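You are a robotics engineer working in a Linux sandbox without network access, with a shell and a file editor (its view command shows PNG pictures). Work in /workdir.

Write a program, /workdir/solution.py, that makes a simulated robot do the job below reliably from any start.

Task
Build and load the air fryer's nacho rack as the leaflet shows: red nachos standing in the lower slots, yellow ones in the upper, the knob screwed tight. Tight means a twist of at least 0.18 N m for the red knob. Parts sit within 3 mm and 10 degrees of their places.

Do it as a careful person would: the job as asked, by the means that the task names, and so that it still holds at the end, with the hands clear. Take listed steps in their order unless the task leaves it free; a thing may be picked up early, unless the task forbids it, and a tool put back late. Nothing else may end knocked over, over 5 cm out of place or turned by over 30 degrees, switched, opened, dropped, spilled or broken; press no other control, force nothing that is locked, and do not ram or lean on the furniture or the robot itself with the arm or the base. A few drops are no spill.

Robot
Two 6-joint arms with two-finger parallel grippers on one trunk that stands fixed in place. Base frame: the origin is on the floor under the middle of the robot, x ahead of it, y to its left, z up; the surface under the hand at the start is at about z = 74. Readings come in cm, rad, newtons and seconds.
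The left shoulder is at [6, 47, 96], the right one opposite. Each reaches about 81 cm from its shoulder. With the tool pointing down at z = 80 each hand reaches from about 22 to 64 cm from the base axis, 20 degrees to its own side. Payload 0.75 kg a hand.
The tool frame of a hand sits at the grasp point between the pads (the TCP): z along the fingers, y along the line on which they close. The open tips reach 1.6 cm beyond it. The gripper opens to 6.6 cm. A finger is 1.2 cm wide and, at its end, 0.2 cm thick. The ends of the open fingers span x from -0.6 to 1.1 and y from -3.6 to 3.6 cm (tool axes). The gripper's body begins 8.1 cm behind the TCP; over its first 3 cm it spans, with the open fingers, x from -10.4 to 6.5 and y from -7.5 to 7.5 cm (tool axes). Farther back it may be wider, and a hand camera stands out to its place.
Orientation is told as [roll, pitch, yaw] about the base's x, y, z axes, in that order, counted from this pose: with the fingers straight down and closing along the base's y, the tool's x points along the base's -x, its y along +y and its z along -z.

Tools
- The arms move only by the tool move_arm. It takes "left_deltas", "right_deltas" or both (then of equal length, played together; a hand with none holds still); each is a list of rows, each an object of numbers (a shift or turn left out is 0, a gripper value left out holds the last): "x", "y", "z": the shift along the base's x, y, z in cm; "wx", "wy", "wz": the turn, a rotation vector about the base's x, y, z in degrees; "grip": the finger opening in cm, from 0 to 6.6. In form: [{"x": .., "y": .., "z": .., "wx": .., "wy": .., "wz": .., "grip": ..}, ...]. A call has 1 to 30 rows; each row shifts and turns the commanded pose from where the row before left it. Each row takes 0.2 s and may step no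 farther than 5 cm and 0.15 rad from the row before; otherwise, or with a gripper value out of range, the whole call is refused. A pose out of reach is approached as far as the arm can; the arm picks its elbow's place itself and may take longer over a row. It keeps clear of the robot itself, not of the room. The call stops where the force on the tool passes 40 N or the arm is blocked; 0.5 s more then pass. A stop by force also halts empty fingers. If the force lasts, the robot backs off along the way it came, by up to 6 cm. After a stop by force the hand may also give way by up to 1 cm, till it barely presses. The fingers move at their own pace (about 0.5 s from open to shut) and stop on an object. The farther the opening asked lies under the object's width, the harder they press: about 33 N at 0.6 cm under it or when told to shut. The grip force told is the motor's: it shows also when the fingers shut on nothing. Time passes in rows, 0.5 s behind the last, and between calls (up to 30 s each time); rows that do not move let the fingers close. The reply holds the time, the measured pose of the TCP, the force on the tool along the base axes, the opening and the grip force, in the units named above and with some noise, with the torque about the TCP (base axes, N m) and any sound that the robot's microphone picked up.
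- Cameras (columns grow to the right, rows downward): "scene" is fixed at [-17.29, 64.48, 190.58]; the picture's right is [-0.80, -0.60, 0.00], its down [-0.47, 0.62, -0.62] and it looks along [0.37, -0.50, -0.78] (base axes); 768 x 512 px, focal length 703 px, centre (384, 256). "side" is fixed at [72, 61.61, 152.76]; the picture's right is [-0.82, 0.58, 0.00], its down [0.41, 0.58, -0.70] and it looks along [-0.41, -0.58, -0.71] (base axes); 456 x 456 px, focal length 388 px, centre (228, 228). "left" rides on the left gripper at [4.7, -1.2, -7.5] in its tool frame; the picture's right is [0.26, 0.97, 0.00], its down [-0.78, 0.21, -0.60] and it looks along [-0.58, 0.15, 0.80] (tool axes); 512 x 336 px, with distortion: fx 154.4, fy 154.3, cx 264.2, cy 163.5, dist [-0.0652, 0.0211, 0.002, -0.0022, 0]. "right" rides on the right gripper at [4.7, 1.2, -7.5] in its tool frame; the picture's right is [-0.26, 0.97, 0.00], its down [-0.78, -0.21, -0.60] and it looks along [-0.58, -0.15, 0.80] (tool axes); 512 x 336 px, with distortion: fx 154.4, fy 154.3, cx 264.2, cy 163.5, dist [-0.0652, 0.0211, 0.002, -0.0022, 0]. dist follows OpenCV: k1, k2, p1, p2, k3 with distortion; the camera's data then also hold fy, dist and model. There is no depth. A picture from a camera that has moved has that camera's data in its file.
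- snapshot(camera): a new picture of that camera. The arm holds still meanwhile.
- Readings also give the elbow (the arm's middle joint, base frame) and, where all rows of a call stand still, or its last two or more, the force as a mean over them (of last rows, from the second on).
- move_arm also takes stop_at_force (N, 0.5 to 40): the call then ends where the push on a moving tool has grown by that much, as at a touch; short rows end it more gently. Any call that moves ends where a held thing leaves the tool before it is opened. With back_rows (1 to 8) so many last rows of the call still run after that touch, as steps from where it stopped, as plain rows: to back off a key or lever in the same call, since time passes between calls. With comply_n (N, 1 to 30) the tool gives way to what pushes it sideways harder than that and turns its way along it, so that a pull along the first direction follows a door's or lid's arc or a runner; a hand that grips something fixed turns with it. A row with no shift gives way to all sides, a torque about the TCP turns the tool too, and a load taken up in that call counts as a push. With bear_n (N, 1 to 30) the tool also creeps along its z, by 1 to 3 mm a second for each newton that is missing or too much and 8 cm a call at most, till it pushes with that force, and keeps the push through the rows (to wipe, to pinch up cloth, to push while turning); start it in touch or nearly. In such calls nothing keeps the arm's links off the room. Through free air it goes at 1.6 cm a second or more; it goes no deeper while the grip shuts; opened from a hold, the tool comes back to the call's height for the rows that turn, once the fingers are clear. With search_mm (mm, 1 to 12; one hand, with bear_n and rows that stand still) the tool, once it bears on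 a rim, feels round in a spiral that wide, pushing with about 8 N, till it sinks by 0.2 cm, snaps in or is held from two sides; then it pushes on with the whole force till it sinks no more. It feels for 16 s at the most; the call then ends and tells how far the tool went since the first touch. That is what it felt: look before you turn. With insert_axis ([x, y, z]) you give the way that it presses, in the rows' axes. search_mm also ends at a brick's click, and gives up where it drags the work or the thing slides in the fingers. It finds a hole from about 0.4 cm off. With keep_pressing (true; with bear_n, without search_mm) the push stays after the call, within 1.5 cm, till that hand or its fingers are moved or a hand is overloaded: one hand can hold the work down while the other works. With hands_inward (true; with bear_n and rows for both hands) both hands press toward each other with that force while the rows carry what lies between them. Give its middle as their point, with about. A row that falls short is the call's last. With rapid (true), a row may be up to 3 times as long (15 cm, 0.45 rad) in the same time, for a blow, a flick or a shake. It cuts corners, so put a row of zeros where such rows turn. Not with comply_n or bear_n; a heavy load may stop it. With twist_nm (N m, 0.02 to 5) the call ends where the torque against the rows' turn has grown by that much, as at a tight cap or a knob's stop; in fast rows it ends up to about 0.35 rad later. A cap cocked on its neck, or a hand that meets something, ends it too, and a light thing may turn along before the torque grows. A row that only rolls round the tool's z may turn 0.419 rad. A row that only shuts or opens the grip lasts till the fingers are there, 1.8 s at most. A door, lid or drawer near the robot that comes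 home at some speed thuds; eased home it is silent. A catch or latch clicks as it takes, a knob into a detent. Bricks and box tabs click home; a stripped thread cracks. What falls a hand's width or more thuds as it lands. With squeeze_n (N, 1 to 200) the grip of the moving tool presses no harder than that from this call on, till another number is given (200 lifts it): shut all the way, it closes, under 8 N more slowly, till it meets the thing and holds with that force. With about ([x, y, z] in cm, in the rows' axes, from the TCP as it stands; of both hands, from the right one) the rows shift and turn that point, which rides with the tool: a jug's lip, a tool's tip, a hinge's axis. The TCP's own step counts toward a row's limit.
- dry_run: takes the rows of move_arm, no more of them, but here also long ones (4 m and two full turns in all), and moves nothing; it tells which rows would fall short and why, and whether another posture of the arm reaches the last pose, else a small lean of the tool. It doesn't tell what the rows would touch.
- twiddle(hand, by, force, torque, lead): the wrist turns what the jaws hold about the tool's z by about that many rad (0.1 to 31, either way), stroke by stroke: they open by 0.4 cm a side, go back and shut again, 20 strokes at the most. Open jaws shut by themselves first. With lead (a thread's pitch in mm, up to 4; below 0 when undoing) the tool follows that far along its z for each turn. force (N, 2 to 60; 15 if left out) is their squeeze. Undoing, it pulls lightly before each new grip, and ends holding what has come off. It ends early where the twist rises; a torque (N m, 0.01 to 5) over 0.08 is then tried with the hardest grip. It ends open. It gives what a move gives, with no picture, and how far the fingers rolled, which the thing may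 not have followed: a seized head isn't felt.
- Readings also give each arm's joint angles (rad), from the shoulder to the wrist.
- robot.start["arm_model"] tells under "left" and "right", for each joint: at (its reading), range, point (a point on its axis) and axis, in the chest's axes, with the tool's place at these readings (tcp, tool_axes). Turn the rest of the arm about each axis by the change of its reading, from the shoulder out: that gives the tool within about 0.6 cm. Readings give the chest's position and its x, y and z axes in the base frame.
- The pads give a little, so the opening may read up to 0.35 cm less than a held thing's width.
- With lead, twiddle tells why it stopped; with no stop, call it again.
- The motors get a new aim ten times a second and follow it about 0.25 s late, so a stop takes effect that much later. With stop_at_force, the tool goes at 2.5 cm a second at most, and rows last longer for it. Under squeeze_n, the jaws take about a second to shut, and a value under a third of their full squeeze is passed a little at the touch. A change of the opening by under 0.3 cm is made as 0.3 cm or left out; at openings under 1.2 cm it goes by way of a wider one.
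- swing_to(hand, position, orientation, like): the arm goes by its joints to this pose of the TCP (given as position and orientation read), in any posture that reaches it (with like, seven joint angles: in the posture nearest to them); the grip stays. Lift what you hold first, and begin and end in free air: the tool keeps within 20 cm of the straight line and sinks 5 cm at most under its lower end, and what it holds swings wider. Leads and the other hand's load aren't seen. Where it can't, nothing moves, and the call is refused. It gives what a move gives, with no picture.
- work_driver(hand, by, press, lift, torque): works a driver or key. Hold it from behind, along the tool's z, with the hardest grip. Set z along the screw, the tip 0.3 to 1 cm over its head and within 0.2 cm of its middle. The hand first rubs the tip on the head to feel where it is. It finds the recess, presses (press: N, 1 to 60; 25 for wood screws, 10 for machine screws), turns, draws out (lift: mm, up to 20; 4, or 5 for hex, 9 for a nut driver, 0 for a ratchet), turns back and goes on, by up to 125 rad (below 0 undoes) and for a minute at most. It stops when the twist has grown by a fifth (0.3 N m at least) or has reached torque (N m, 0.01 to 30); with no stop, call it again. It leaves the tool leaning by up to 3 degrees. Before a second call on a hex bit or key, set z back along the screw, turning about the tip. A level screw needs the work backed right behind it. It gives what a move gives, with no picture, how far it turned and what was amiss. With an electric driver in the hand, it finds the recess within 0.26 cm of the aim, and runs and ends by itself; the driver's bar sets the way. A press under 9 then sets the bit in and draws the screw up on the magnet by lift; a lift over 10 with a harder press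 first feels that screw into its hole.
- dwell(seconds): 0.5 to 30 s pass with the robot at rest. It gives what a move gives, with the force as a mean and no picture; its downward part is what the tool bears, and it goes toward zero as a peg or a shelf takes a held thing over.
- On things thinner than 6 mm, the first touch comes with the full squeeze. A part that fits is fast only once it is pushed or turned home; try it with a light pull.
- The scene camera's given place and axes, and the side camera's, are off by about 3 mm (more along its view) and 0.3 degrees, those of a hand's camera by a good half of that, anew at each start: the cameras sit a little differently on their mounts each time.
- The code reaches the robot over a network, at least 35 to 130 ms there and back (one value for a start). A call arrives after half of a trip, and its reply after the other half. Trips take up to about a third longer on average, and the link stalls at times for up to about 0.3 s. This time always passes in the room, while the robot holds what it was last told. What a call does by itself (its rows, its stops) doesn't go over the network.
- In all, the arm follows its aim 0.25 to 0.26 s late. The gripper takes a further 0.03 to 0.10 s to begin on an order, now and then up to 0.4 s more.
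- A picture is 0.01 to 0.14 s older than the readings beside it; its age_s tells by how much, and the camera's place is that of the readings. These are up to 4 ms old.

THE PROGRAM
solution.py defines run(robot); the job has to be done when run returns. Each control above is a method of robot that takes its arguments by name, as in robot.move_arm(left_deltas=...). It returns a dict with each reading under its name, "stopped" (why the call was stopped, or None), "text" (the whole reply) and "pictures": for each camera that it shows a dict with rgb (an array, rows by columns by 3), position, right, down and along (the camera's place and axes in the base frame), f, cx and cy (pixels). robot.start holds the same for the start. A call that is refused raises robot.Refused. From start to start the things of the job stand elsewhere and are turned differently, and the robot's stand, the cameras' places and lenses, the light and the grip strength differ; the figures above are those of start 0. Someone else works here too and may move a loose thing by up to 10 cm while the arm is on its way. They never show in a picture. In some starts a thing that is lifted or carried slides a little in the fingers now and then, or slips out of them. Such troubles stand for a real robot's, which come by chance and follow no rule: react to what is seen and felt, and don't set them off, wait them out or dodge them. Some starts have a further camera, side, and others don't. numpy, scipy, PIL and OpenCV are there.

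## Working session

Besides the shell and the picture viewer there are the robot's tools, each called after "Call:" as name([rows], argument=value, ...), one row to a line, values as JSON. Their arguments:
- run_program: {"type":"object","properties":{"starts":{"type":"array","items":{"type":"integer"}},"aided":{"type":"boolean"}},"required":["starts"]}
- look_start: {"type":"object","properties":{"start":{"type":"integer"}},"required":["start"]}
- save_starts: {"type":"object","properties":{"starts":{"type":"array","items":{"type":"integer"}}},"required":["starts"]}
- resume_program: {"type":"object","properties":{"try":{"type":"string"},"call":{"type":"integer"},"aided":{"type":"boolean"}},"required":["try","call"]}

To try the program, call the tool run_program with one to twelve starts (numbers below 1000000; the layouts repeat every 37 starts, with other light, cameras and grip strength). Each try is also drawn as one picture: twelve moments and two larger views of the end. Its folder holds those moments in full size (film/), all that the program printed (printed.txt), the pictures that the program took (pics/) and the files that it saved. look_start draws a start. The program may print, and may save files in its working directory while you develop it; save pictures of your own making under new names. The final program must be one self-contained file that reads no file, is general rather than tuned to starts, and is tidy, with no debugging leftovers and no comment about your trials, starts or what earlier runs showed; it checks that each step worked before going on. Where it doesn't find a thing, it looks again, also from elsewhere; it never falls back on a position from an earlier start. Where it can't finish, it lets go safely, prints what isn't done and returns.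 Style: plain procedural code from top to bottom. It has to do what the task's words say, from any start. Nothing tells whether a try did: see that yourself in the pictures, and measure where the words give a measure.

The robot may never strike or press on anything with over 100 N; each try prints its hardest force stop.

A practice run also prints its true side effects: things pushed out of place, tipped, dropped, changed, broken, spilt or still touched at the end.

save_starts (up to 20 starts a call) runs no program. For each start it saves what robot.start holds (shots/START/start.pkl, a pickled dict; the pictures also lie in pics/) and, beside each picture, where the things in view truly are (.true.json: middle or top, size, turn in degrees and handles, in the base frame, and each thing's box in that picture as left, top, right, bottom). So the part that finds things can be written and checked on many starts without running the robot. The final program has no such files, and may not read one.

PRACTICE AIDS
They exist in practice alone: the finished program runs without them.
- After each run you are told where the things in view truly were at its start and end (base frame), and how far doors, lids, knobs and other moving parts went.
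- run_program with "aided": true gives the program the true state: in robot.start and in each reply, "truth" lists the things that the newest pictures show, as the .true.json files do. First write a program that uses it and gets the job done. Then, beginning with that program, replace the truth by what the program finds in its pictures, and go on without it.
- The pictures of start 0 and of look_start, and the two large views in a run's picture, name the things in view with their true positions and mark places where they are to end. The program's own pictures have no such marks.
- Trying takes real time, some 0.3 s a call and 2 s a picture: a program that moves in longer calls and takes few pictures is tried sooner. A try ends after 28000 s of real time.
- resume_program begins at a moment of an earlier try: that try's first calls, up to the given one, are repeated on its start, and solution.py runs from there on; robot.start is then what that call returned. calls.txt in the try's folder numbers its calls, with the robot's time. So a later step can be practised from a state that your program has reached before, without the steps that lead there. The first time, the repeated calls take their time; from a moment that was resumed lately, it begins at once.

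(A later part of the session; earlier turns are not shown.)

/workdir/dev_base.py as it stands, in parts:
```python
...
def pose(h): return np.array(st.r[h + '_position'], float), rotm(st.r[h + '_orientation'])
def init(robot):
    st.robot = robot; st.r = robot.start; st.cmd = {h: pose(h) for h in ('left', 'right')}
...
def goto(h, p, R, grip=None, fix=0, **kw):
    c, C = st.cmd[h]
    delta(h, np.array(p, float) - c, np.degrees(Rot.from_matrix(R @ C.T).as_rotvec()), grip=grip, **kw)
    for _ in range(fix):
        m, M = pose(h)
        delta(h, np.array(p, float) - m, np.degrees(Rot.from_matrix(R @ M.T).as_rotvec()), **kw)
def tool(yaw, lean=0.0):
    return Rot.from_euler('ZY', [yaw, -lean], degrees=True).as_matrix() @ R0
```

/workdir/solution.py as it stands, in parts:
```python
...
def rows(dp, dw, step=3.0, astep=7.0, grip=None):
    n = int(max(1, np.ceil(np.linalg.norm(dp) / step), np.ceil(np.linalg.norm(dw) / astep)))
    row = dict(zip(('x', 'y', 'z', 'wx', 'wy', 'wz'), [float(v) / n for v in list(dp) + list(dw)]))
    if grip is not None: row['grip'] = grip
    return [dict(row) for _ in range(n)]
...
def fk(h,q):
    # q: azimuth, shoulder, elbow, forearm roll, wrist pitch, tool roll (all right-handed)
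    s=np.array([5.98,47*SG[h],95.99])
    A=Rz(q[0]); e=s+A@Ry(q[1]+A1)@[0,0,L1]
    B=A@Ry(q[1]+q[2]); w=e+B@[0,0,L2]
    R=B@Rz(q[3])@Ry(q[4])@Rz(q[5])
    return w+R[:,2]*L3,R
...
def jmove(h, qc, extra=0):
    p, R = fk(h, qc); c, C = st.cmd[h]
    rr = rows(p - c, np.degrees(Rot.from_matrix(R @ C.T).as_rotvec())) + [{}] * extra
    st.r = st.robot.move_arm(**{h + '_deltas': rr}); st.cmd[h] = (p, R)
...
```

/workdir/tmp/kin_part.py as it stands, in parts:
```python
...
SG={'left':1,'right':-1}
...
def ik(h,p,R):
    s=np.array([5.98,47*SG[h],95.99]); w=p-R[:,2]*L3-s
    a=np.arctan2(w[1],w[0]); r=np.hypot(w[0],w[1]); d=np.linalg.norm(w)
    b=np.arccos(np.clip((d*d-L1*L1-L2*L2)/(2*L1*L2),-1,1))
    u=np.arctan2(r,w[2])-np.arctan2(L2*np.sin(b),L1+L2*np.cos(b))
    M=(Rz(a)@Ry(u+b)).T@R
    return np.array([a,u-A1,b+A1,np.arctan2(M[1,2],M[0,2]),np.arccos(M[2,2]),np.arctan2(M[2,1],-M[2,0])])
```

```bash
cd /workdir; cat tmp/kin.py; cat tmp/cam.py; cat tmp/rk.py; cat tmp/mont.py; cat tmp/an5.py
```

```text
import numpy as np
from scipy.spatial.transform import Rotation as Rot
R0 = np.diag([-1.0, 1.0, -1.0])
def rotm(rpy): return Rot.from_euler('xyz', rpy).as_matrix() @ R0
def Rz(a): c,s=np.cos(a),np.sin(a); return np.array([[c,-s,0],[s,c,0],[0,0,1.]])
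def Ry(a): c,s=np.cos(a),np.sin(a); return np.array([[c,0,s],[0,1.,0],[-s,0,c]])
L1=30.585; A1=np.arctan2(5.955,30); L2=30.0; L3=19.98
SG={'left':1,'right':-1}
def fk(h,q):
    # q: azimuth, shoulder, elbow, forearm roll, wrist pitch, tool roll (all right-handed)
    s=np.array([5.98,47*SG[h],95.99])
    A=Rz(q[0]); e=s+A@Ry(q[1]+A1)@[0,0,L1]
    B=A@Ry(q[1]+q[2]); w=e+B@[0,0,L2]
    R=B@Rz(q[3])@Ry(q[4])@Rz(q[5])
    return w+R[:,2]*L3,R
def ik(h,p,R):
    s=np.array([5.98,47*SG[h],95.99]); w=p-R[:,2]*L3-s
    a=np.arctan2(w[1],w[0]); r=np.hypot(w[0],w[1]); d=np.linalg.norm(w)
    b=np.arccos(np.clip((d*d-L1*L1-L2*L2)/(2*L1*L2),-1,1))
    u=np.arctan2(r,w[2])-np.arctan2(L2*np.sin(b),L1+L2*np.cos(b))
    M=(Rz(a)@Ry(u+b)).T@R
    return np.array([a,u-A1,b+A1,np.arctan2(M[1,2],M[0,2]),np.arccos(M[2,2]),np.arctan2(M[2,1],-M[2,0])])
import numpy as np, cv2
from scipy.spatial.transform import Rotation as Rot
def campose(p): 
    R=np.array([p['right'],p['down'],p['along']],float).T
    u,_,vt=np.linalg.svd(R); return np.array(p['position'],float),u@vt
def proj(p,X,pose=None):
    c,R=pose if pose is not None else campose(p)
    Y=(np.asarray(X,float)-c)@R
    z=np.maximum(Y[...,2],1e-3); x=Y[...,0]/z; y=Y[...,1]/z
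    if 'dist' in p:
        k1,k2,p1,p2,k3=p['dist']; r=x*x+y*y; g=1+k1*r+k2*r*r+k3*r**3
        x,y=x*g+2*p1*x*y+p2*(r+2*x*x),y*g+p1*(r+2*y*y)+2*p2*x*y
    return np.stack([p['f']*x+p['cx'],p.get('fy',p['f'])*y+p['cy']],-1)
def rays(p,uv,pose=None):
    c,R=pose if pose is not None else campose(p)
    K=np.array([[p['f'],0,p['cx']],[0,p.get('fy',p['f']),p['cy']],[0,0,1]])
    n=cv2.undistortPointsIter(np.asarray(uv,float).reshape(-1,1,2),K,np.array(p.get('dist',np.zeros(5)),float),None,None,(3,30,1e-8)).reshape(-1,2)
    return c,np.c_[n,np.ones(len(n))]@R.T
def onplane(p,uv,z,pose=None):
    c,d=rays(p,uv,pose); return c+d*((z-c[2])/d[:,2])[:,None]
def top(p,ctr,z,half,res,pose=None):
    g=np.arange(-half,half,res)
    X=np.stack(np.broadcast_arrays(ctr[0]-g[:,None],ctr[1]-g[None,:],z),-1)
    uv=proj(p,X,pose).astype(np.float32)
    return cv2.remap(np.ascontiguousarray(p['rgb']),uv[...,0],uv[...,1],cv2.INTER_CUBIC)
import sys; sys.path.insert(0,'tmp')
from cam import *
from kin import *
from scipy.optimize import least_squares
from scipy.ndimage import map_coordinates, gaussian_filter
G=dict(r1=6.8,a1=0.72,r2=4.8,a2=0.57)
def holes(G=G):
    a=np.radians(22.5+45*np.arange(8))
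    return np.array([[r*np.cos(t),r*np.sin(t),s] for r,s in ((G['r1'],G['a1']),(G['r2'],G['a2'])) for t in a])
def coarse(p,pose,ctr,z,rad=3.0,res=0.15):
    half=rad+8; g=np.arange(-half,half,res)
    X=np.stack(np.broadcast_arrays(ctr[0]+g[:,None],ctr[1]+g[None,:],z),-1)
    uv=proj(p,X,pose).astype(np.float32)
    I=cv2.remap(np.log(p['rgb'][:,:,0].astype(np.float32)+20),uv[...,0],uv[...,1],cv2.INTER_LINEAR,borderMode=cv2.BORDER_REPLICATE)
    F=np.clip(gaussian_filter(I,0.75/res)-gaussian_filter(I,0.3/res),-0.08,0.08)
    n=int(rad/res); m=len(g)//2; best=(-1e9,)
    for t in np.radians(np.arange(0,45,2.5)):
        H=holes()[:,:2]@Rz(t)[:2,:2].T; S=0
        for hx,hy in np.rint(H/res).astype(int): S=S+F[m+hx-n:m+hx+n+1,m+hy-n:m+hy+n+1]
        i,j=np.unravel_index(S.argmax(),S.shape)
        if S[i,j]>best[0]: best=(S[i,j],ctr[0]+g[m+i-n],ctr[1]+g[m+j-n],t)
    return best
def holepts(G=G,n=12):
    t=np.arange(n)*2*np.pi/n; u=np.c_[np.cos(t),np.sin(t),0*t]
    H=holes(G)
    P=np.concatenate([np.r_[h[:2],0]+h[2]*u for h in H]); N=np.tile(u,(16,1))
    return P,N
def measure(p,I,pose,P,N,w):
    uv=proj(p,P,pose); T=np.cross([0,0,1.],N); t=proj(p,P+0.01*T,pose)-uv; t/=np.linalg.norm(t,axis=1)[:,None]+1e-12
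    n=np.c_[t[:,1],-t[:,0]]; n*=np.sign(((proj(p,P+0.01*N,pose)-uv)*n).sum(1))[:,None]
    s=np.arange(-w-1,w+1.01,0.25)
    Q=uv[:,None]+n[:,None]*s[None,:,None]
    pr=map_coordinates(I,[Q[...,1],Q[...,0]],order=1,mode='nearest')
    g=pr[:,8:]-pr[:,:-8]; s=s[4:-4]
    k=g.argmax(1); kk=np.clip(k,2,len(s)-3); r=np.arange(len(P))
    a,b,c=g[r,kk-2],g[r,kk],g[r,kk+2]
    d=s[kk]+0.5*np.clip(0.5*(a-c)/np.minimum(a-2*b+c,-1e-9),-1,1)
    ok=(k==kk)&(b>8)&(uv[:,0]>3)&(uv[:,0]<I.shape[1]-4)&(uv[:,1]>3)&(uv[:,1]<I.shape[0]-4)&(pr.max(1)>70)
    return uv+n*d[:,None],n,ok
def move(pose,x):
    c,R=pose; Q=Rot.from_rotvec(x[3:]).as_matrix(); return Q@c+x[:3],Q@R
def fit(p,pose):
    I=gaussian_filter(p['rgb'][:,:,0].astype(float),0.6); P,N=holepts()
    for w in (5,3,2,1.5):
        m,n,ok=measure(p,I,pose,P,N,w)
        f=lambda x:((proj(p,P[ok],move(pose,x))-m[ok])*n[ok]).sum(1)
        r=least_squares(f,np.zeros(6),loss='cauchy',f_scale=w/5); pose=move(pose,r.x)
    return pose,m,n,ok,r.fun
def torack(pose,x,y,t,z): 
    c,R=pose; Q=Rz(-t); return Q@(c-[x,y,z]),Q@R
import sys,pickle,cv2,numpy as np
def mont(ims,cols,out):
    h=max(i.shape[0] for i in ims); w=max(i.shape[1] for i in ims)
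    ims=[cv2.copyMakeBorder(i,0,h-i.shape[0],0,w-i.shape[1],0) for i in ims]
    while len(ims)%cols: ims.append(np.zeros_like(ims[0]))
    cv2.imwrite(out,np.vstack([np.hstack(ims[i:i+cols]) for i in range(0,len(ims),cols)]))
if __name__=='__main__':
    L=pickle.load(open(sys.argv[1]+'/log.pkl','rb'))
    idx=[int(a) for a in sys.argv[2].split(',')]
    sc=float(sys.argv[3]); cols=int(sys.argv[4])
    crop=[int(a) for a in sys.argv[5].split(',')] if len(sys.argv)>5 else None
    ims=[]
    for i in idx:
        im=np.ascontiguousarray(L[i]['pic']['rgb'][:,:,::-1])
        if crop: im=im[crop[1]:crop[3],crop[0]:crop[2]]
        im=cv2.resize(im,None,fx=sc,fy=sc,interpolation=cv2.INTER_CUBIC)
        cv2.putText(im,f"{i} {L[i]['tag']}",(5,18),0,0.6,(0,255,0),1)
        ims.append(im)
    mont(ims,cols,'tmp/a.png')
from rk import *
import pickle
np.set_printoptions(precision=3,suppress=True,linewidth=200)
good=pickle.load(open('tmp/good.pkl','rb'))
def grav(h,q):
    # torque-like lever terms
    p,R=fk(h,q); A=Rz(q[0]); B=A@Ry(q[1]+q[2]); z=np.array([0,0,-1.])
    e=A@Ry(q[1]+A1)@[0,0,L1]; w=e+B@[0,0,L2]; g=w+R@[-1,0,8.]
    ax=[A[:,1],A[:,1],B[:,2],(B@Rz(q[3]))[:,1]]
    t1=np.cross(0.8*e/2+0.7*(e+w)/2+0.9*g,z)@ax[0]; t2=np.cross(0.7*(w-e)/2+0.9*(g-e),z)@ax[1]
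    return np.array([0,t1,t2,np.cross(.9*(g-w),z)@ax[2],np.cross(.9*(g-w),z)@ax[3],0])/10
for run in ('008_start0','008_start3'):
  for h in SG:
    S=[f for f in good if f['run']==run and f['h']==h]
    T=S[0]['T']; data=[]
    for f in S:
        pr=np.array(f['last'][h+'_position']); Rr=rotm(f['last'][h+'_orientation']); c,C=campose(f['p'])
        t=np.radians(T['yaw']); k=np.round((f['t']-t)/(np.pi/4)); t=t+k*np.pi/4
        data.append([ik(h,pr,Rr),Rr.T@(c-pr),Rr.T@C,Rz(t)@f['pose'][0],Rz(t)@f['pose'][1],c,C])
    tc=np.mean([d[1] for d in data],0); Rc=Rot.from_matrix([d[2] for d in data]).mean().as_matrix()
    for d in data:
        R=d[6]@Rc.T; d[0]=ik(h,d[5]-R@tc,R)
    for useg in (0,1):
        def res(x,full=False):
            o=[]
            for q,_,_,c,C,_,_ in data:
                p,R=fk(h,q+x[:6]/1000+useg*grav(h,q)*np.r_[0,x[17:21],0]/1000)
                cm=p+R@(tc+x[6:9]); Cm=R@Rot.from_rotvec(x[9:12]/1000).as_matrix()@Rc
                Q=Rz(x[15]/1000)
                cw=Q@c*(1+x[16]/100)+np.r_[T['centre'][:2],74.2]+x[12:15]; Cw=Q@C
                # compare rack centre seen from the camera
                o.append(np.r_[Cm@(Cw.T@(np.r_[T['centre'][:2],74.2]+x[12:15]-cw))+cm-np.r_[T['centre'][:2],74.2]-x[12:15],np.degrees(Rot.from_matrix(Cw@Cm.T).as_rotvec())])
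            o=np.array(o)
            if full: return o
            return np.r_[(o/[.05,.05,.05,.25,.25,.15]).ravel(),x[:6]/50,x[6:9]/.15,x[9:12]/3,x[12:15]/.05,x[15]/6,x[16]/3,x[17:]/20]
        r=least_squares(res,np.zeros(21),loss='soft_l1'); x=r.x
        print(run,h,useg,'dq',x[:6].round(0),'cam',x[6:9].round(2),x[9:12].round(0),'rack',x[12:16].round(2),'scale',x[16].round(2),'flex',x[17:].round(1),'res',res(x,True).std(0))
```

View /workdir/start0/pics/000_scene.png

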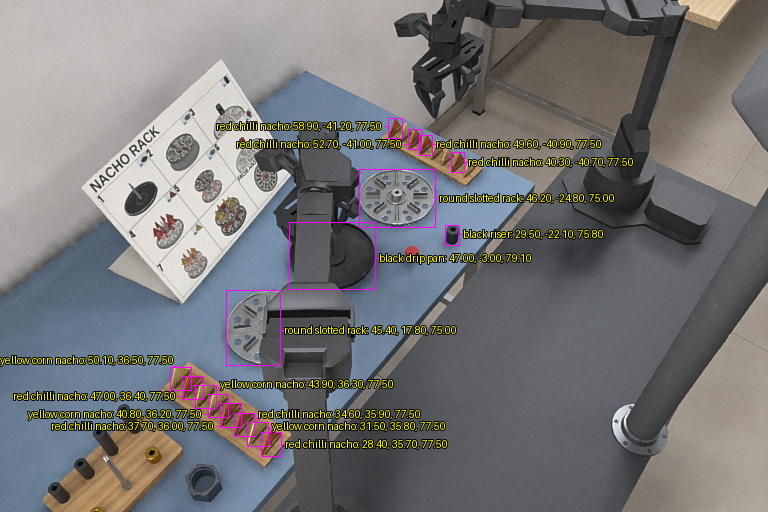

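```bash
cd /workdir; python3 -c "
import pickle
L=pickle.load(open('runs/004_start0/log.pkl','rb'))
for i,d in enumerate(L): print(i,d['tag'],d.get('cam'),d['last'][d['cam']+'_position'] if d.get('cam') in ('left','right') else '')
"; cat shots/0/pics/*scene*.true.json | head -c 2500; ls shots/0/pics; ls start0 start0/pics
```

```text
0 rack92 right [42.07, -24.82, 91.84]
1 rack85 right [46.3, -24.82, 84.9]
2 rack80 right [46.04, -24.81, 79.74]
3 rack80 g2 right [45.82, -24.94, 79.61]
4 rack80 g0 right [45.78, -24.94, 79.59]
5 rack80 y45 right [46.12, -24.98, 80.69]
6 rack80 y45 l30 right [46.22, -25.01, 80.89]
7 stand right [49.57, -40.99, 87.48]
8 stand right [49.71, -40.93, 82.88]
9 pan right [44.06, -5.92, 89.86]
10 pan right [47.02, -3.12, 87.72]
11 knob right [34.77, -15.29, 81.65]
12 riser right [29.35, -22.33, 81.87]
13  scene 
14  side 
{"time_s": 0.0, "things": [{"name": "black drip pan", "centre": [47.0, -3.0, 79.1], "size": [18.0, 18.0, 10.1], "yaw": -90.0, "tilt": 0, "foot_top_z": [74.0, 84.1], "box": [289, 222, 375, 289]}, {"name": "round slotted rack", "centre": [45.4, 17.8, 75.0], "size": [17.0, 16.9, 2.1], "yaw": -90.0, "tilt": 0, "foot_top_z": [74.0, 76.1], "box": [226, 290, 280, 365]}, {"name": "round slotted rack", "centre": [46.2, -24.8, 75.0], "size": [17.0, 16.9, 2.1], "yaw": 82.0, "tilt": 0, "foot_top_z": [74.0, 76.1], "box": [359, 169, 435, 227]}, {"name": "black riser", "centre": [29.5, -22.1, 75.8], "size": [2.7, 2.7, 3.6], "yaw": -97.0, "tilt": 0, "foot_top_z": [74.0, 77.6], "box": [445, 225, 459, 245]}, {"name": "red chilli nacho", "centre": [28.4, 35.7, 77.5], "size": [5.2, 0.3, 4.5], "yaw": -88.0, "tilt": 0, "foot_top_z": [75.2, 79.7], "box": [261, 432, 281, 456]}, {"name": "red chilli nacho", "centre": [34.6, 35.9, 77.5], "size": [5.2, 0.3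, 4.5], "yaw": -88.0, "tilt": 0, "foot_top_z": [75.2, 79.7], "box": [234, 413, 254, 436]}, {"name": "red chilli nacho", "centre": [37.7, 36.0, 77.5], "size": [5.2, 0.3, 4.5], "yaw": -88.0, "tilt": 0, "foot_top_z": [75.2, 79.7], "box": [220, 403, 241, 427]}, {"name": "red chilli nacho", "centre": [47.0, 36.4, 77.5], "size": [5.2, 0.3, 4.5], "yaw": -88.0, "tilt": 0, "foot_top_z": [75.2, 79.7], "box": [182, 376, 203, 399]}, {"name": "red chilli nacho", "centre": [40.3, -40.7, 77.5], "size": [5.2, 0.3, 4.5], "yaw": -92.0, "tilt": 0, "foot_top_z": [75.2, 79.7], "box": [451, 152, 464, 172]}, {"name": "red chilli nacho", "centre": [49.6, -40.9, 77.5], "size": [5.2, 0.3, 4.5], "yaw": -92.0, "tilt": 0, "foot_top_z": [75.2, 79.7], "box": [419, 135, 432, 155]}, {"name": "red chilli nacho", "centre": [52.7, -41.0, 77.5], "size": [5.2, 0.3, 4.5], "yaw": -92.0, "tilt": 0, "foot_top_z": [75.2, 79.7], "box": [408, 129, 421, 149]}, {"name": "red chilli nacho", "centre": [58.9, -41.2, 77.5], "size": [5.2, 0.3, 4.5], "yaw": -92.0, "tilt": 0, "foot_top_z": [75.2, 79.7], "box": [388, 118, 402, 138]}, {"name": "yellow corn nacho", "centre": [31.5, 35.8, 77.5], "size": [5.2, 0.3, 4.5], "yaw": -88.0, "tilt": 0, "foot_top_z": [75.2, 79.7], "box": [247, 422, 268, 446]}, {"name": "yellow corn nacho", "centre": [40.8, 36.2, 77.5], "size": [5.2, 0.3, 4.5], "yaw": -88.0, "tilt": 0, "foot_top_z": [75.2, 79.7], "box": [208, 394, 228, 417]}, {"name": "yellow corn nacho", "centre": [43.9, 36.3, 77.5], "size": [5.2, 0.3, 4.5], "yaw": -88.0, "tilt": 0, "foot_top_z": 000_left.json
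000_left.png
000_left.true.json
000_right.json
000_right.png
000_right.true.json
000_scene.json
000_scene.png
000_scene.true.json
000_side.json
000_side.png
000_side.true.json
start0:
pics

start0/pics:
000_left.json
000_left.png
000_right.json
000_right.png
000_scene.json
000_scene.png
000_side.json
000_side.png
```

View /workdir/start0/pics/000_right.png

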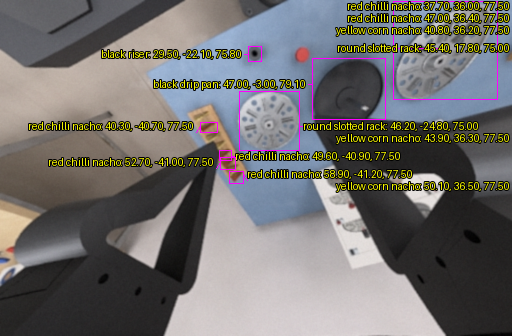

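```bash
cd /workdir; python3 tmp/mont.py runs/004_start0 1,3,4,7,8,10,11,12,6 1.0 3
```

```text
(no output)
```

View /workdir/tmp/a.png

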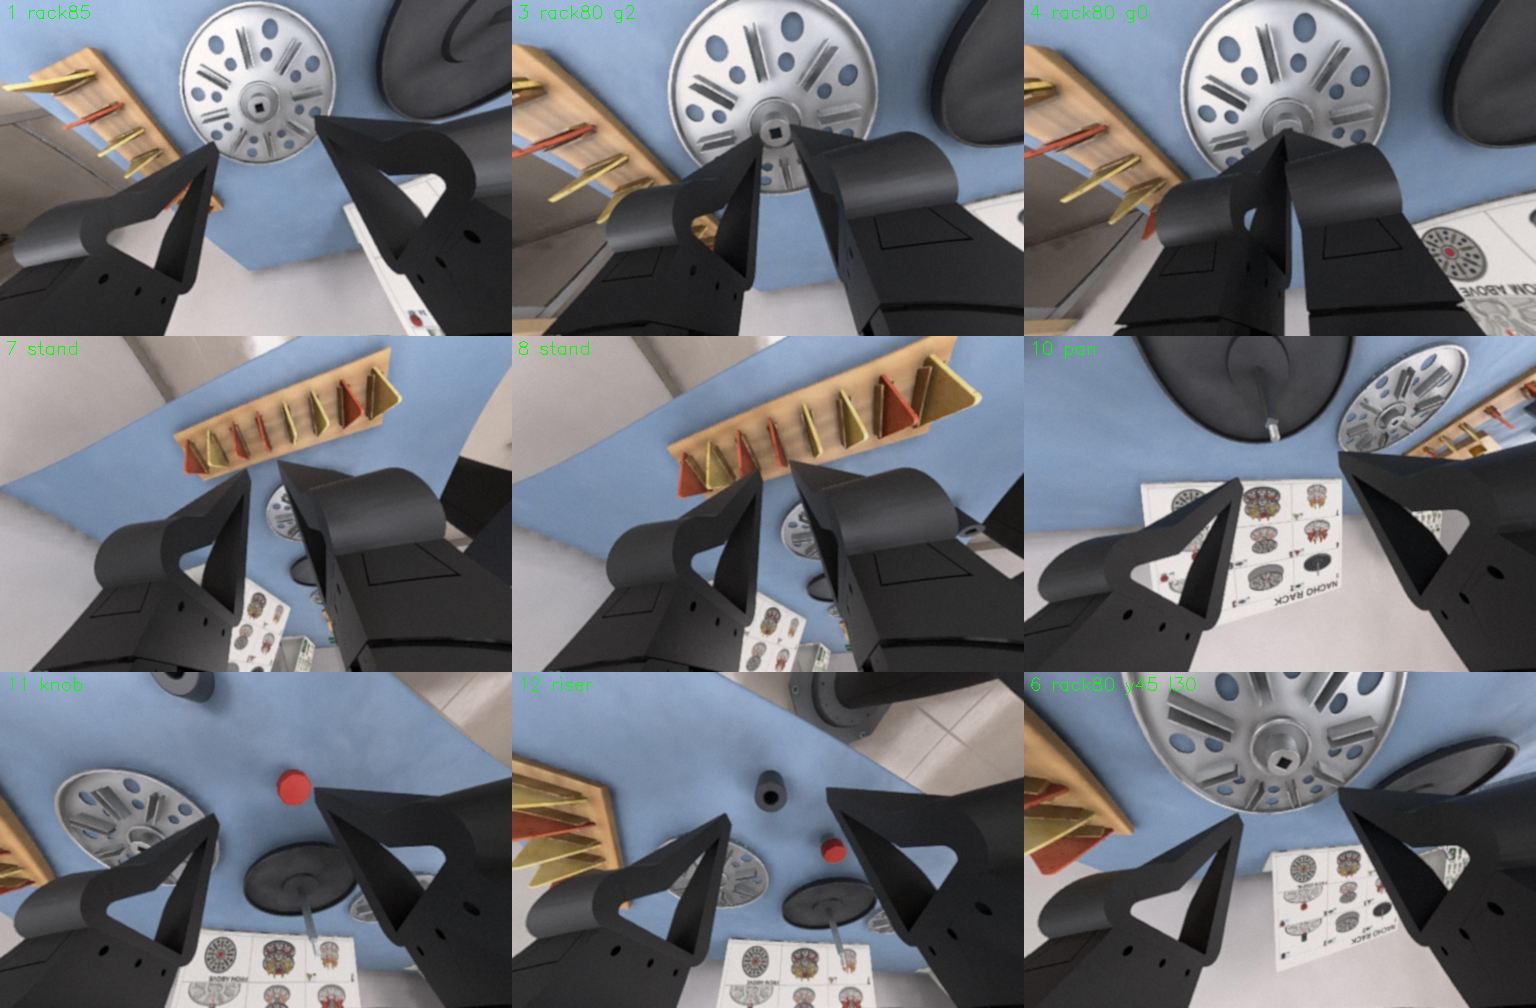

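```bash
cd /workdir; cat > tmp/lay.py <<'E'
import json,glob,pickle,numpy as np
def things(s):
    T=[]
    for f in glob.glob(f'shots/{s}/pics/*.true.json'):
        for t in json.load(open(f))['things']:
            if not any(u['name']==t['name'] and np.allclose(u['centre'],t['centre'],atol=.3) for u in T): T.append(t)
    return T
SH={'L':np.array([6,47]),'R':np.array([6,-47])}
if __name__=='__main__':
  for s in range(37):
    T=things(s); st=pickle.load(open(f'shots/{s}/start.pkl','rb'))
    g=lambda n:[t for t in T if n in t['name']]
    d=lambda t,h:np.linalg.norm(np.array(t['centre'][:2])-SH[h])
    pan=g('pan')[0]; R=sorted(g('rack'),key=lambda t:-t['centre'][1]); ri=g('riser')
    N=g('nacho'); NL=[t for t in N if t['centre'][1]>pan['centre'][1]]; NR=[t for t in N if t['centre'][1]<pan['centre'][1]]
    f=lambda t:'(%3.0f,%3.0f)'%tuple(t['centre'][:2])
    rng=lambda N:'x%2.0f-%2.0f y%3.0f'%(min(t['centre'][0] for t in N),max(t['centre'][0] for t in N),np.mean([t['centre'][1] for t in N])) if N else '-'
    print('%2d'%s,'z',pan['foot_top_z'][0],'pan',f(pan),'%2.0f %2.0f'%(d(pan,'L'),d(pan,'R')),'rk',*[f(t)+'%2.0f'%d(t,'L' if t['centre'][1]>pan['centre'][1] else 'R') for t in R],'ris',*[f(t)+'%2.0f %2.0f'%(d(t,'L'),d(t,'R')) for t in ri],'|',rng(NL),'|',rng(NR),np.round(st['chest position'],1),'side' in st['pictures'])
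E
python3 tmp/lay.py; python3 -c "
import pickle
st=pickle.load(open('shots/5/start.pkl','rb')); print(st.keys()); print(st['arm_model'])"
```

```text
 0 z 74.0 pan ( 47, -3) 65 60 rk ( 45, 18)49 ( 46,-25)46 ris ( 30,-22)73 34 | x28-50 y 36 | x40-59 y-41 [-0. -0. 96.] True
 1 z 74.0 pan ( 47, -3) 65 60 rk ( 38, 16)44 ( 38,-23)40 ris ( 57, 20)58 84 | x39-60 y 35 | x36-55 y-39 [ 0.  0. 96.] True
 2 z 74.0 pan ( 47, -8) 69 57 rk ( 41, 16)46 ( 40,-28)39 ris ( 32,-10)63 45 | x41-63 y 32 | x34-52 y-46 [-0. -0. 96.] True
 3 z 74.0 pan ( 44,  1) 60 61 rk ( 59, 21)59 ( 51,-19)53 ris ( 31, -4)57 49 | x44-66 y 36 | x43-61 y-34 [-0.  0. 96.] True
 4 z 74.0 pan ( 42, 12) 50 69 rk ( 36, 32)33 ( 33, -8)47 ris ( 56,  3)66 71 | x30-51 y 49 | x41-59 y-24 [ 0. -0. 96.] True
 5 z 74.0 pan ( 47,  2) 61 64 rk ( 38, 24)39 ( 36,-17)42 ris ( 56, 18)58 82 | x35-56 y 42 | x38-57 y-34 [-0.  0. 96.] True
 6 z 74.0 pan ( 57,  2) 68 71 rk ( 50, 23)50 ( 48,-18)51 ris ( 66, 15)68 86 | x52-73 y 39 | x40-59 y-35 [-0. -0. 96.] True
 7 z 74.0 pan ( 52,  2) 64 67 rk ( 42, 22)44 ( 44,-17)49 ris ( 67,-13)86 70 | x35-56 y 39 | x35-54 y-34 [ 0.  0. 96.] True
 8 z 74.0 pan ( 47, -3) 65 60 rk ( 37, 18)42 ( 45,-23)46 ris ( 59, 18)61 84 | x33-55 y 35 | x41-59 y-41 [-0. -0. 96.] True
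 9 z 74.0 pan ( 52,  2) 64 67 rk ( 42, 23)43 ( 46,-19)48 ris ( 60, 17)62 84 | x43-64 y 41 | x38-57 y-37 [-0.  0. 96.] True
10 z 74.0 pan ( 52,  2) 64 67 rk ( 42, 23)43 ( 42,-18)46 ris ( 33,  6)49 59 | x44-65 y 41 | x39-57 y-34 [-0. -0. 96.] True
11 z 74.0 pan ( 47, -3) 65 60 rk ( 38, 16)44 ( 40,-23)42 ris ( 54, 12)60 76 | x35-56 y 34 | x36-54 y-41 [ 0.  0. 96.] True
12 z 74.0 pan ( 52, -8) 72 60 rk ( 44, 12)52 ( 42,-28)41 ris ( 35, -9)63 48 | x34-55 y 30 | x42-61 y-45 [-0.  0. 96.] True
13 z 74.0 pan ( 57,  7) 65 74 rk ( 48, 27)46 ( 55,-15)59 ris ( 64, 21)63 89 | x41-63 y 47 | x45-64 y-31 [-0. -0. 96.] True
14 z 74.0 pan ( 57, -3) 71 67 rk ( 48, 18)51 ( 48,-23)48 ris ( 40, -6)63 53 | x44-65 y 37 | x48-66 y-41 [ 0. -0. 96.] True
15 z 74.0 pan ( 49, -8) 70 59 rk ( 51, 13)57 ( 46,-28)45 ris ( 30, 10)44 62 | x31-52 y 30 | x38-57 y-46 [-0. -0. 96.] True
16 z 74.0 pan ( 62,  7) 69 78 rk ( 53, 28)51 ( 53,-13)58 ris ( 50,  2)62 66 | x54-75 y 45 | x50-68 y-30 [-0.  0. 96.] True
17 z 74.0 pan ( 52, -8) 72 60 rk ( 43, 11)51 ( 44,-27)43 ris ( 32, 25)34 77 | x38-59 y 30 | x38-57 y-45 [-0.  0. 96.] True
18 z 74.0 pan ( 47, -3) 65 60 rk ( 35, 17)42 ( 38,-23)40 ris ( 30, -9)61 45 | x41-62 y 36 | x38-57 y-40 [ 0. -0. 96.] True
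19 z 74.0 pan ( 52,  7) 61 71 rk ( 45, 27)44 ( 43,-13)51 ris ( 40, 10)50 66 | x33-55 y 45 | x45-64 y-31 [ 0. -0. 96.] True
20 z 74.0 pan ( 57, -4) 72 67 rk ( 45, 19)48 ( 47,-23)47 ris ( 64, 21)63 89 | x47-69 y 37 | x49-68 y-41 [-0. -0. 96.] True
21 z 74.0 pan ( 52, -3) 68 64 rk ( 57, 18)58 ( 50,-26)49 ris ( 34,-18)71 40 | x38-59 y 35 | x42-60 y-41 [-0. -0. 96.] True
22 z 74.0 pan ( 47,  7) 57 68 rk ( 36, 27)36 ( 38,-12)47 ris ( 34,  4)51 58 | x28-49 y 45 | x38-57 y-31 [ 0.  0. 96.] True
23 z 74.0 pan ( 47,  7) 57 68 rk ( 42, 29)40 ( 47,-14)53 ris ( 33,  4)50 58 | x36-58 y 46 | x35-54 y-29 [-0.  0. 96.] True
24 z 74.0 pan ( 57, -3) 71 67 rk ( 49, 18)52 ( 45,-23)46 ris ( 44, -4)64 57 | x43-64 y 36 | x48-67 y-40 [-0.  0. 96.] True
25 z 74.0 pan ( 47,  7) 57 68 rk ( 37, 30)36 ( 38,-12)47 ris ( 63,  3)72 76 | x33-55 y 47 | x41-60 y-28 [ 0.  0. 96.] True
26 z 74.0 pan ( 57,  2) 68 71 rk ( 46, 22)47 ( 46,-18)49 ris ( 41,  3)56 61 | x40-61 y 41 | x47-66 y-34 [-0. -0. 96.] True
27 z 74.0 pan ( 52, -8) 72 60 rk ( 49, 15)53 ( 49,-30)47 ris ( 64, -7)80 71 | x44-66 y 32 | x51-70 y-47 [ 0. -0. 96.] True
28 z 74.0 pan ( 47,  7) 57 68 rk ( 39, 28)38 ( 38,-13)46 ris ( 61,  3)71 74 | x42-63 y 46 | x35-54 y-30 [-0.  0. 96.] True
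29 z 74.0 pan ( 47, -3) 65 60 rk ( 37, 17)43 ( 38,-22)41 ris ( 62,  1)72 74 | x36-58 y 36 | x37-56 y-38 [-0. -0. 96.] True
30 z 74.0 pan ( 47,  7) 57 68 rk ( 38, 27)38 ( 37,-12)47 ris ( 32,  6)49 59 | x37-59 y 47 | x32-51 y-30 [ 0. -0. 96.] True
31 z 74.0 pan ( 56, -8) 74 64 rk ( 44, 12)51 ( 48,-28)46 ris ( 42,-11)68 51 | x48-69 y 28 | x48-67 y-43 [ 0. -0. 96.] True
32 z 74.0 pan ( 48, -8) 69 58 rk ( 45, 13)52 ( 40,-27)39 ris ( 31, 14)42 66 | x34-55 y 32 | x34-53 y-44 [-0.  0. 96.] True
33 z 74.0 pan ( 47, -3) 65 60 rk ( 39, 19)43 ( 38,-23)40 ris ( 35, -3)58 52 | x33-55 y 36 | x37-56 y-39 [ 0. -0. 96.] True
34 z 74.0 pan ( 52,  7) 61 71 rk ( 42, 28)41 ( 45,-13)52 ris ( 60, 27)58 92 | x42-63 y 46 | x37-55 y-30 [-0. -0. 96.] True
35 z 74.0 pan ( 47, -8) 69 57 rk ( 38, 12)47 ( 38,-29)36 ris ( 35, -7)61 49 | x32-53 y 29 | x37-55 y-47 [ 0.  0. 96.] True
36 z 74.0 pan ( 57, -3) 71 67 rk ( 46, 17)50 ( 50,-23)50 ris ( 59, 11)64 79 | x42-64 y 34 | x43-61 y-40 [-0. -0. 96.] True
dict_keys(['stopped', 'text', 'clock', 'left_position', 'left_orientation', 'left_contact_force', 'left_wrist_torque', 'left_opening', 'left_finger_force', 'left_joint angles', 'left_elbow', 'right_position', 'right_orientation', 'right_contact_force', 'right_wrist_torque', 'right_opening', 'right_finger_force', 'right_joint angles', 'right_elbow', 'chest position', 'chest axes', 'pictures', 'arm_model'])
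{'left': {'at': [0.50353, 0.13439, 0.0, 1.39679, 0.00087, 1.62263, 0.50073], 'range': [[-3.05433, 3.05433], [-1.81514, 1.22173], [0.0, 0.0], [0.03491, 3.10669], [-3.05433, 3.05433], [-1.8326, 2.19911], [-3.05433, 3.05433]], 'point': [[6.0, 47.0, -4.81], [6.0, 47.0, 0.0], [6.0, 47.0, 0.0], [14.69, 42.21, 28.93], [32.19, 32.57, 29.73], [40.94, 27.75, 30.13], [40.83, 27.8, 19.65]], 'axis': [[0.0, 0.0, -1.0], [0.4826, 0.8759, 0.0], [0.0, 0.0, 0.0], [0.4826, 0.8759, 0.0], [-0.8752, 0.4822, -0.0398], [0.4826, 0.8758, -0.0009], [0.011, -0.005, 0.9999]], 'slides': [False, False, False, False, False, False, False], 'tcp': [40.73, 27.85, 10.15], 'tool_axes': [[-0.9999, 0.0022, 0.0102], [0.0022, 1.0, 0.005], [-0.0102, 0.005, -0.9999]]}, 'right': {'at': [0.917, 0.344, 0.0, 1.21527, 0.00087, 1.59506, 0.917], 'range': [[-3.05433, 3.05433], [-1.81514, 1.22173], [0.0, 0.0], [0.03491, 3.10669], [-3.05433, 3.05433], [-1.8326, 2.19911], [-3.05433, 3.05433]], 'point': [[6.0, -47.0, -4.8], [6.0, -47.0, 0.0], [6.0, -47.0, 0.0], [15.56, -34.52, 26.23], [27.73, -18.65, 26.47], [33.81, -10.71, 26.58], [33.72, -10.81, 16.11]], 'axis': [[0.0, 0.0, 1.0], [-0.7938, 0.6082, 0.0], [0.0, 0.0, 0.0], [-0.7938, 0.6082, 0.0], [0.6082, 0.7937, 0.0117], [-0.7938, 0.6082, 0.0008], [-0.0083, -0.0095, -0.9999]], 'slides': [False, False, False, False, False, False, False], 'tcp': [33.65, -10.9, 6.61], 'tool_axes': [[-1.0, 0.0009, 0.0075], [0.0008, 1.0, -0.0095], [-0.0075, -0.0095, -0.9999]]}}
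```

```bash
cd /workdir
cat tmp/an9.py | head -50; python3 -c "
import pickle
for r in ('007_start0','009_start5','010_start0'):
    M=pickle.load(open('runs/'+r+'/mov.pkl','rb')); print(r,len(M),type(M[0]), M[0].keys() if isinstance(M[0],dict) else [type(a) for a in M[0]])
"; tail -40 solution.py
```

```text
from rk import *
from mont import mont
import pickle
good=[f for f in pickle.load(open('tmp/good.pkl','rb')) if f['pose'][0][2]<16]
c=[]
for f in good:
    for k in range(8):
        X=Rz(k*np.pi/4)@[5.3,0,.6]; uv=proj(f['p'],X,f['pose'])
        if 22<uv[1]<110: c.append((np.linalg.norm(X-f['pose'][0]),k,f,uv))
c.sort(key=lambda t:t[0]); ims=[]
S=7
for d,k,f,uv in c[:10]:
    x0,y0=(uv-[28,22]).astype(int); im=np.ascontiguousarray(f['p']['rgb'][y0:y0+44,x0:x0+56,::-1])
    im=cv2.resize(im,None,fx=S,fy=S,interpolation=cv2.INTER_CUBIC)
    for y in (-.3,.3):
      for x in (3.7,6.9):
        for z in (0,1.1):
            q=(proj(f['p'],Rz(k*np.pi/4)@[x,y,z],f['pose'])-[x0,y0]+.5)*S
            cv2.circle(im,tuple(q.astype(int)),2,(0,0,255) if z else (0,255,0),-1)
    ims.append(im)
mont(ims,4,'tmp/a.png')
007_start0 186 <class 'dict'> dict_keys(['h', 'tag', 'cmd', 'r'])
009_start5 76 <class 'tuple'> [<class 'numpy.ndarray'>, <class 'numpy.ndarray'>, <class 'numpy.ndarray'>, <class 'numpy.ndarray'>, <class 'numpy.ndarray'>, <class 'tuple'>]
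R0 = np.diag([-1.0, 1.0, -1.0])
def rotm(rpy): return Rot.from_euler('xyz', rpy).as_matrix() @ R0
def Rz(a): c,s=np.cos(a),np.sin(a); return np.array([[c,-s,0],[s,c,0],[0,0,1.]])
def Ry(a): c,s=np.cos(a),np.sin(a); return np.array([[c,0,s],[0,1.,0],[-s,0,c]])
L1=30.585; A1=np.arctan2(5.955,30); L2=30.0; L3=19.98
SG={'left':1,'right':-1}
def fk(h,q):
    # q: azimuth, shoulder, elbow, forearm roll, wrist pitch, tool roll (all right-handed)
    s=np.array([5.98,47*SG[h],95.99])
    A=Rz(q[0]); e=s+A@Ry(q[1]+A1)@[0,0,L1]
    B=A@Ry(q[1]+q[2]); w=e+B@[0,0,L2]
    R=B@Rz(q[3])@Ry(q[4])@Rz(q[5])
    return w+R[:,2]*L3,R
def ik(h,p,R):
    s=np.array([5.98,47*SG[h],95.99]); w=p-R[:,2]*L3-s
    a=np.arctan2(w[1],w[0]); r=np.hypot(w[0],w[1]); d=np.linalg.norm(w)
    b=np.arccos(np.clip((d*d-L1*L1-L2*L2)/(2*L1*L2),-1,1))
    u=np.arctan2(r,w[2])-np.arctan2(L2*np.sin(b),L1+L2*np.cos(b))
    M=(Rz(a)@Ry(u+b)).T@R
    return np.array([a,u-A1,b+A1,np.arctan2(M[1,2],M[0,2]),np.arccos(M[2,2]),np.arctan2(M[2,1],-M[2,0])])
def jmove(h, qc, extra=0):
    p, R = fk(h, qc); c, C = st.cmd[h]
    rr = rows(p - c, np.degrees(Rot.from_matrix(R @ C.T).as_rotvec())) + [{}] * extra
    st.r = st.robot.move_arm(**{h + '_deltas': rr}); st.cmd[h] = (p, R)
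def run(robot):
    init(robot)
    h = 'right'
    goto(h, (44, -25, 92), tool(30, 0), quiet=True)
    goto(h, (46.5, -24.5, 81), tool(30, 0), quiet=True)
    for k in range(6):
        st.r = robot.dwell(seconds=0.5); snap(h, 'still')['cmd'] = st.cmd[h]
    u = np.array([-0.5, 0.866, 0])
    for k in range(12):
        delta(h, 0.05 * u * (1 if k < 6 else -1), quiet=True); snap(h, 'side')['cmd'] = st.cmd[h]
    u = np.array([0.866, 0.5, 0])
    for k in range(16):
        delta(h, 0.1 * u * (1 if k < 6 else -1), quiet=True); snap(h, 'rad')['cmd'] = st.cmd[h]
    for k in range(10):
        delta(h, np.array([0, 0, -0.15]), quiet=True); snap(h, 'down')['cmd'] = st.cmd[h]
    save()Traceback (most recent call last):
  File "<string>", line 4, in <module>
    M=pickle.load(open('runs/'+r+'/mov.pkl','rb')); print(r,len(M),type(M[0]), M[0].keys() if isinstance(M[0],dict) else [type(a) for a in M[0]])
                  ~~~~^^^^^^^^^^^^^^^^^^^^^^^^^^^
FileNotFoundError: [Errno 2] No such file or directory: 'runs/010_start0/mov.pkl'
```

```bash
cd /workdir; mkdir -p src; cat dev_base.py tmp/kin_part.py - > solution.py <<'E'

def run(robot):
    init(robot)
    rng = np.random.default_rng(1)
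    M = []
    for h in ('right', 'left'):
        s = np.array([5.98, 47 * SG[h]])
        home = st.cmd[h]
        for k in range(14):
            az = -SG[h] * rng.uniform(-5, 40); lean = rng.choice([0, 0, 15, 30]); yaw = az + (rng.uniform(-100, 100) if lean == 0 else rng.uniform(-25, 25))
            R = tool(yaw, lean); D = rng.choice([32, 42, 50, 55, 56.5]); z = rng.uniform(88, 91)
            w = np.r_[s + D * np.array([np.cos(np.radians(az)), np.sin(np.radians(az))]), z - R[2, 2] * L3]
            p = w + R[:, 2] * L3
            if p[0] > 55 and abs(p[1]) < 30: az = -SG[h] * 10; R = tool(yaw, lean); w[:2] = s + D * np.array([np.cos(np.radians(az)), np.sin(np.radians(az))]); p = w + R[:, 2] * L3
            p[2] += 4
            q0 = ik(h, p, R); goto(h, p, R, quiet=True)
            sg = rng.choice([-1, 1], 6)
            for i in range(4):
                sg = -sg if i % 2 else sg * rng.choice([-1, 1], 6)
                jmove(h, q0 - sg * 0.03)
                qa = ik(h, *pose(h))
                jmove(h, q0 + sg * 0.04, extra=2)
                M.append((h, st.cmd[h], pose(h), qa, sg, st.r[h + '_contact_force'], st.r['stopped']))
        goto(h, *home, quiet=True)
    pickle.dump(M, open('mov.pkl', 'wb'))
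E
```

```text
(no output)
```

Call:
run_program(starts=[16,53,20])

```text
start 16: the program crashed; ended at 4 s after 1 calls; force stops 0; side effects: none; picture: runs/011_start16/film.png
truly, at the start (base frame, cm): black drip pan middle [62.0, 7.0, 79.1], turned -90.0 degrees; round slotted rack middle [53.3, 28.4, 75.0], turned -91.0 degrees; round slotted rack middle [53.2, -13.0, 75.0], turned -85.0 degrees; black riser middle [49.5, 2.2, 75.8], turned 97.0 degrees; red chilli nacho middle [53.8, 47.3, 77.5], turned -102.0 degrees; red chilli nacho middle [59.9, 46.0, 77.5], turned -102.0 degrees; red chilli nacho middle [62.9, 45.3, 77.5], turned -102.0 degrees; red chilli nacho middle [72.0, 43.3, 77.5], turned -102.0 degrees; red chilli nacho middle [49.8, -31.1, 77.5], turned -83.0 degrees; red chilli nacho middle [59.1, -30.0, 77.5], turned -83.0 degrees; red chilli nacho middle [62.2, -29.6, 77.5], turned -83.0 degrees; red chilli nacho middle [68.3, -28.9, 77.5], turned -83.0 degrees; yellow corn nacho middle [56.8, 46.7, 77.5], turned -102.0 degrees; yellow corn nacho middle [65.9, 44.6, 77.5], turned -102.0 degrees; yellow corn nacho middle [68.9, 44.0, 77.5], turned -102.0 degrees; yellow corn nacho middle [75.0, 42.6, 77.5], turned -102.0 degrees
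truly, at the end (base frame, cm): black drip pan middle [62.0, 7.0, 79.1], turned -90.0 degrees; round slotted rack middle [53.3, 28.4, 75.0], turned -91.0 degrees; round slotted rack middle [53.2, -13.0, 75.0], turned -85.0 degrees; black riser middle [49.5, 2.2, 75.8], turned 97.0 degrees; red chilli nacho middle [53.8, 47.3, 77.5], turned -102.0 degrees; red chilli nacho middle [59.9, 46.0, 77.5], turned -102.0 degrees; red chilli nacho middle [62.9, 45.3, 77.5], turned -102.0 degrees; red chilli nacho middle [72.0, 43.3, 77.5], turned -102.0 degrees; red chilli nacho middle [49.8, -31.1, 77.5], turned -83.0 degrees; red chilli nacho middle [59.1, -30.0, 77.5], turned -83.0 degrees; red chilli nacho middle [62.2, -29.6, 77.5], turned -83.0 degrees; red chilli nacho middle [68.3, -28.9, 77.5], turned -83.0 degrees; yellow corn nacho middle [56.8, 46.7, 77.5], turned -102.0 degrees; yellow corn nacho middle [65.9, 44.6, 77.5], turned -102.0 degrees; yellow corn nacho middle [68.9, 44.0, 77.5], turned -102.0 degrees; yellow corn nacho middle [75.0, 42.6, 77.5], turned -102.0 degrees
Traceback (most recent call last):
  File "solution.py", line 85, in run
    jmove(h, q0 - sg * 0.03)
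    ^^^^^
NameError: name 'jmove' is not defined

start 53: the program crashed; ended at 4 s after 1 calls; force stops 0; side effects: none; picture: runs/011_start53/film.png
truly, at the start (base frame, cm): black drip pan middle [62.0, 7.0, 79.1], turned -90.0 degrees; round slotted rack middle [53.3, 28.4, 75.0], turned -91.0 degrees; round slotted rack middle [53.2, -13.1, 75.0], turned -85.0 degrees; black riser middle [49.5, 2.2, 75.8], turned 97.0 degrees; red chilli nacho middle [53.8, 47.3, 77.5], turned -102.0 degrees; red chilli nacho middle [59.9, 46.0, 77.5], turned -102.0 degrees; red chilli nacho middle [62.9, 45.3, 77.5], turned -102.0 degrees; red chilli nacho middle [72.0, 43.3, 77.5], turned -102.0 degrees; red chilli nacho middle [49.8, -31.1, 77.5], turned -83.0 degrees; red chilli nacho middle [59.1, -30.0, 77.5], turned -83.0 degrees; red chilli nacho middle [62.1, -29.6, 77.5], turned -83.0 degrees; red chilli nacho middle [68.3, -28.9, 77.5], turned -83.0 degrees; yellow corn nacho middle [56.9, 46.6, 77.5], turned -102.0 degrees; yellow corn nacho middle [65.9, 44.6, 77.5], turned -102.0 degrees; yellow corn nacho middle [69.0, 43.9, 77.5], turned -102.0 degrees; yellow corn nacho middle [75.0, 42.6, 77.5], turned -102.0 degrees
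truly, at the end (base frame, cm): black drip pan middle [62.0, 7.0, 79.1], turned -90.0 degrees; round slotted rack middle [53.3, 28.4, 75.0], turned -91.0 degrees; round slotted rack middle [53.2, -13.1, 75.0], turned -85.0 degrees; black riser middle [49.5, 2.2, 75.8], turned 97.0 degrees; red chilli nacho middle [53.8, 47.3, 77.5], turned -102.0 degrees; red chilli nacho middle [59.9, 46.0, 77.5], turned -102.0 degrees; red chilli nacho middle [62.9, 45.3, 77.5], turned -102.0 degrees; red chilli nacho middle [72.0, 43.3, 77.5], turned -102.0 degrees; red chilli nacho middle [49.8, -31.1, 77.5], turned -83.0 degrees; red chilli nacho middle [59.1, -30.0, 77.5], turned -83.0 degrees; red chilli nacho middle [62.1, -29.6, 77.5], turned -83.0 degrees; red chilli nacho middle [68.3, -28.9, 77.5], turned -83.0 degrees; yellow corn nacho middle [56.9, 46.6, 77.5], turned -102.0 degrees; yellow corn nacho middle [65.9, 44.6, 77.5], turned -102.0 degrees; yellow corn nacho middle [69.0, 43.9, 77.5], turned -102.0 degrees; yellow corn nacho middle [75.0, 42.6, 77.5], turned -102.0 degrees
Traceback (most recent call last):
  File "solution.py", line 85, in run
    jmove(h, q0 - sg * 0.03)
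    ^^^^^
NameError: name 'jmove' is not defined

start 20: the program crashed; ended at 4 s after 1 calls; force stops 0; side effects: none; picture: runs/011_start20/film.png
truly, at the start (base frame, cm): black drip pan middle [57.0, -3.5, 79.1], turned -88.0 degrees; round slotted rack middle [45.4, 19.4, 75.0], turned -78.0 degrees; round slotted rack middle [46.8, -23.1, 75.0], turned 179.0 degrees; black riser middle [63.6, 21.4, 75.8], turned -149.0 degrees; red chilli nacho middle [47.4, 38.2, 77.5], turned -96.0 degrees; red chilli nacho middle [53.5, 37.6, 77.5], turned -96.0 degrees; red chilli nacho middle [56.6, 37.2, 77.5], turned -96.0 degrees; red chilli nacho middle [65.8, 36.2, 77.5], turned -96.0 degrees; red chilli nacho middle [49.4, -40.8, 77.5], turned -89.0 degrees; red chilli nacho middle [58.7, -40.7, 77.5], turned -89.0 degrees; red chilli nacho middle [61.8, -40.7, 77.5], turned -89.0 degrees; red chilli nacho middle [68.0, -40.6, 77.5], turned -89.0 degrees; yellow corn nacho middle [50.4, 37.9, 77.5], turned -96.0 degrees; yellow corn nacho middle [59.7, 36.9, 77.5], turned -96.0 degrees; yellow corn nacho middle [62.8, 36.5, 77.5], turned -96.0 degrees; yellow corn nacho middle [68.9, 35.9, 77.5], turned -96.0 degrees
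truly, at the end (base frame, cm): black drip pan middle [57.0, -3.5, 79.1], turned -88.0 degrees; round slotted rack middle [45.4, 19.4, 75.0], turned -78.0 degrees; round slotted rack middle [46.8, -23.1, 75.0], turned 179.0 degrees; black riser middle [63.6, 21.4, 75.8], turned -149.0 degrees; red chilli nacho middle [47.4, 38.2, 77.5], turned -96.0 degrees; red chilli nacho middle [53.5, 37.6, 77.5], turned -96.0 degrees; red chilli nacho middle [56.6, 37.2, 77.5], turned -96.0 degrees; red chilli nacho middle [65.8, 36.2, 77.5], turned -96.0 degrees; red chilli nacho middle [49.4, -40.8, 77.5], turned -89.0 degrees; red chilli nacho middle [58.7, -40.7, 77.5], turned -89.0 degrees; red chilli nacho middle [61.8, -40.7, 77.5], turned -89.0 degrees; red chilli nacho middle [68.0, -40.6, 77.5], turned -89.0 degrees; yellow corn nacho middle [50.4, 37.9, 77.5], turned -96.0 degrees; yellow corn nacho middle [59.7, 36.9, 77.5], turned -96.0 degrees; yellow corn nacho middle [62.8, 36.5, 77.5], turned -96.0 degrees; yellow corn nacho middle [68.9, 35.9, 77.5], turned -96.0 degrees
Traceback (most recent call last):
  File "solution.py", line 85, in run
    jmove(h, q0 - sg * 0.03)
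    ^^^^^
NameError: name 'jmove' is not defined
```

```bash
cd /workdir; cat >> solution.py <<'E'
def jmove(h, qc, extra=0):
    p, R = fk(h, qc); c, C = st.cmd[h]
    rr = rows(p - c, np.degrees(Rot.from_matrix(R @ C.T).as_rotvec())) + [{}] * extra
    st.r = st.robot.move_arm(**{h + '_deltas': rr}); st.cmd[h] = (p, R)
E
cat > tmp/chk.py <<'E'
import sys,symtable,builtins,ast
src=open(sys.argv[1]).read(); top=symtable.symtable(src,'s','exec')
G={s.get_name() for s in top.get_symbols() if s.is_assigned() or s.is_imported() or s.is_namespace()}|set(dir(builtins))
used=set()
def walk(t):
    for s in t.get_symbols():
        if s.is_referenced() and s.is_global():
            used.add(s.get_name())
            if s.get_name() not in G: print('UNDEFINED',s.get_name(),'in',t.get_name())
    for c in t.get_children(): walk(c)
walk(top)
if len(sys.argv)>2: print('unused:',[s.get_name() for s in top.get_symbols() if s.get_name() not in used and not s.is_referenced()])
E
python3 tmp/chk.py solution.py
```

```text
(no output)
```

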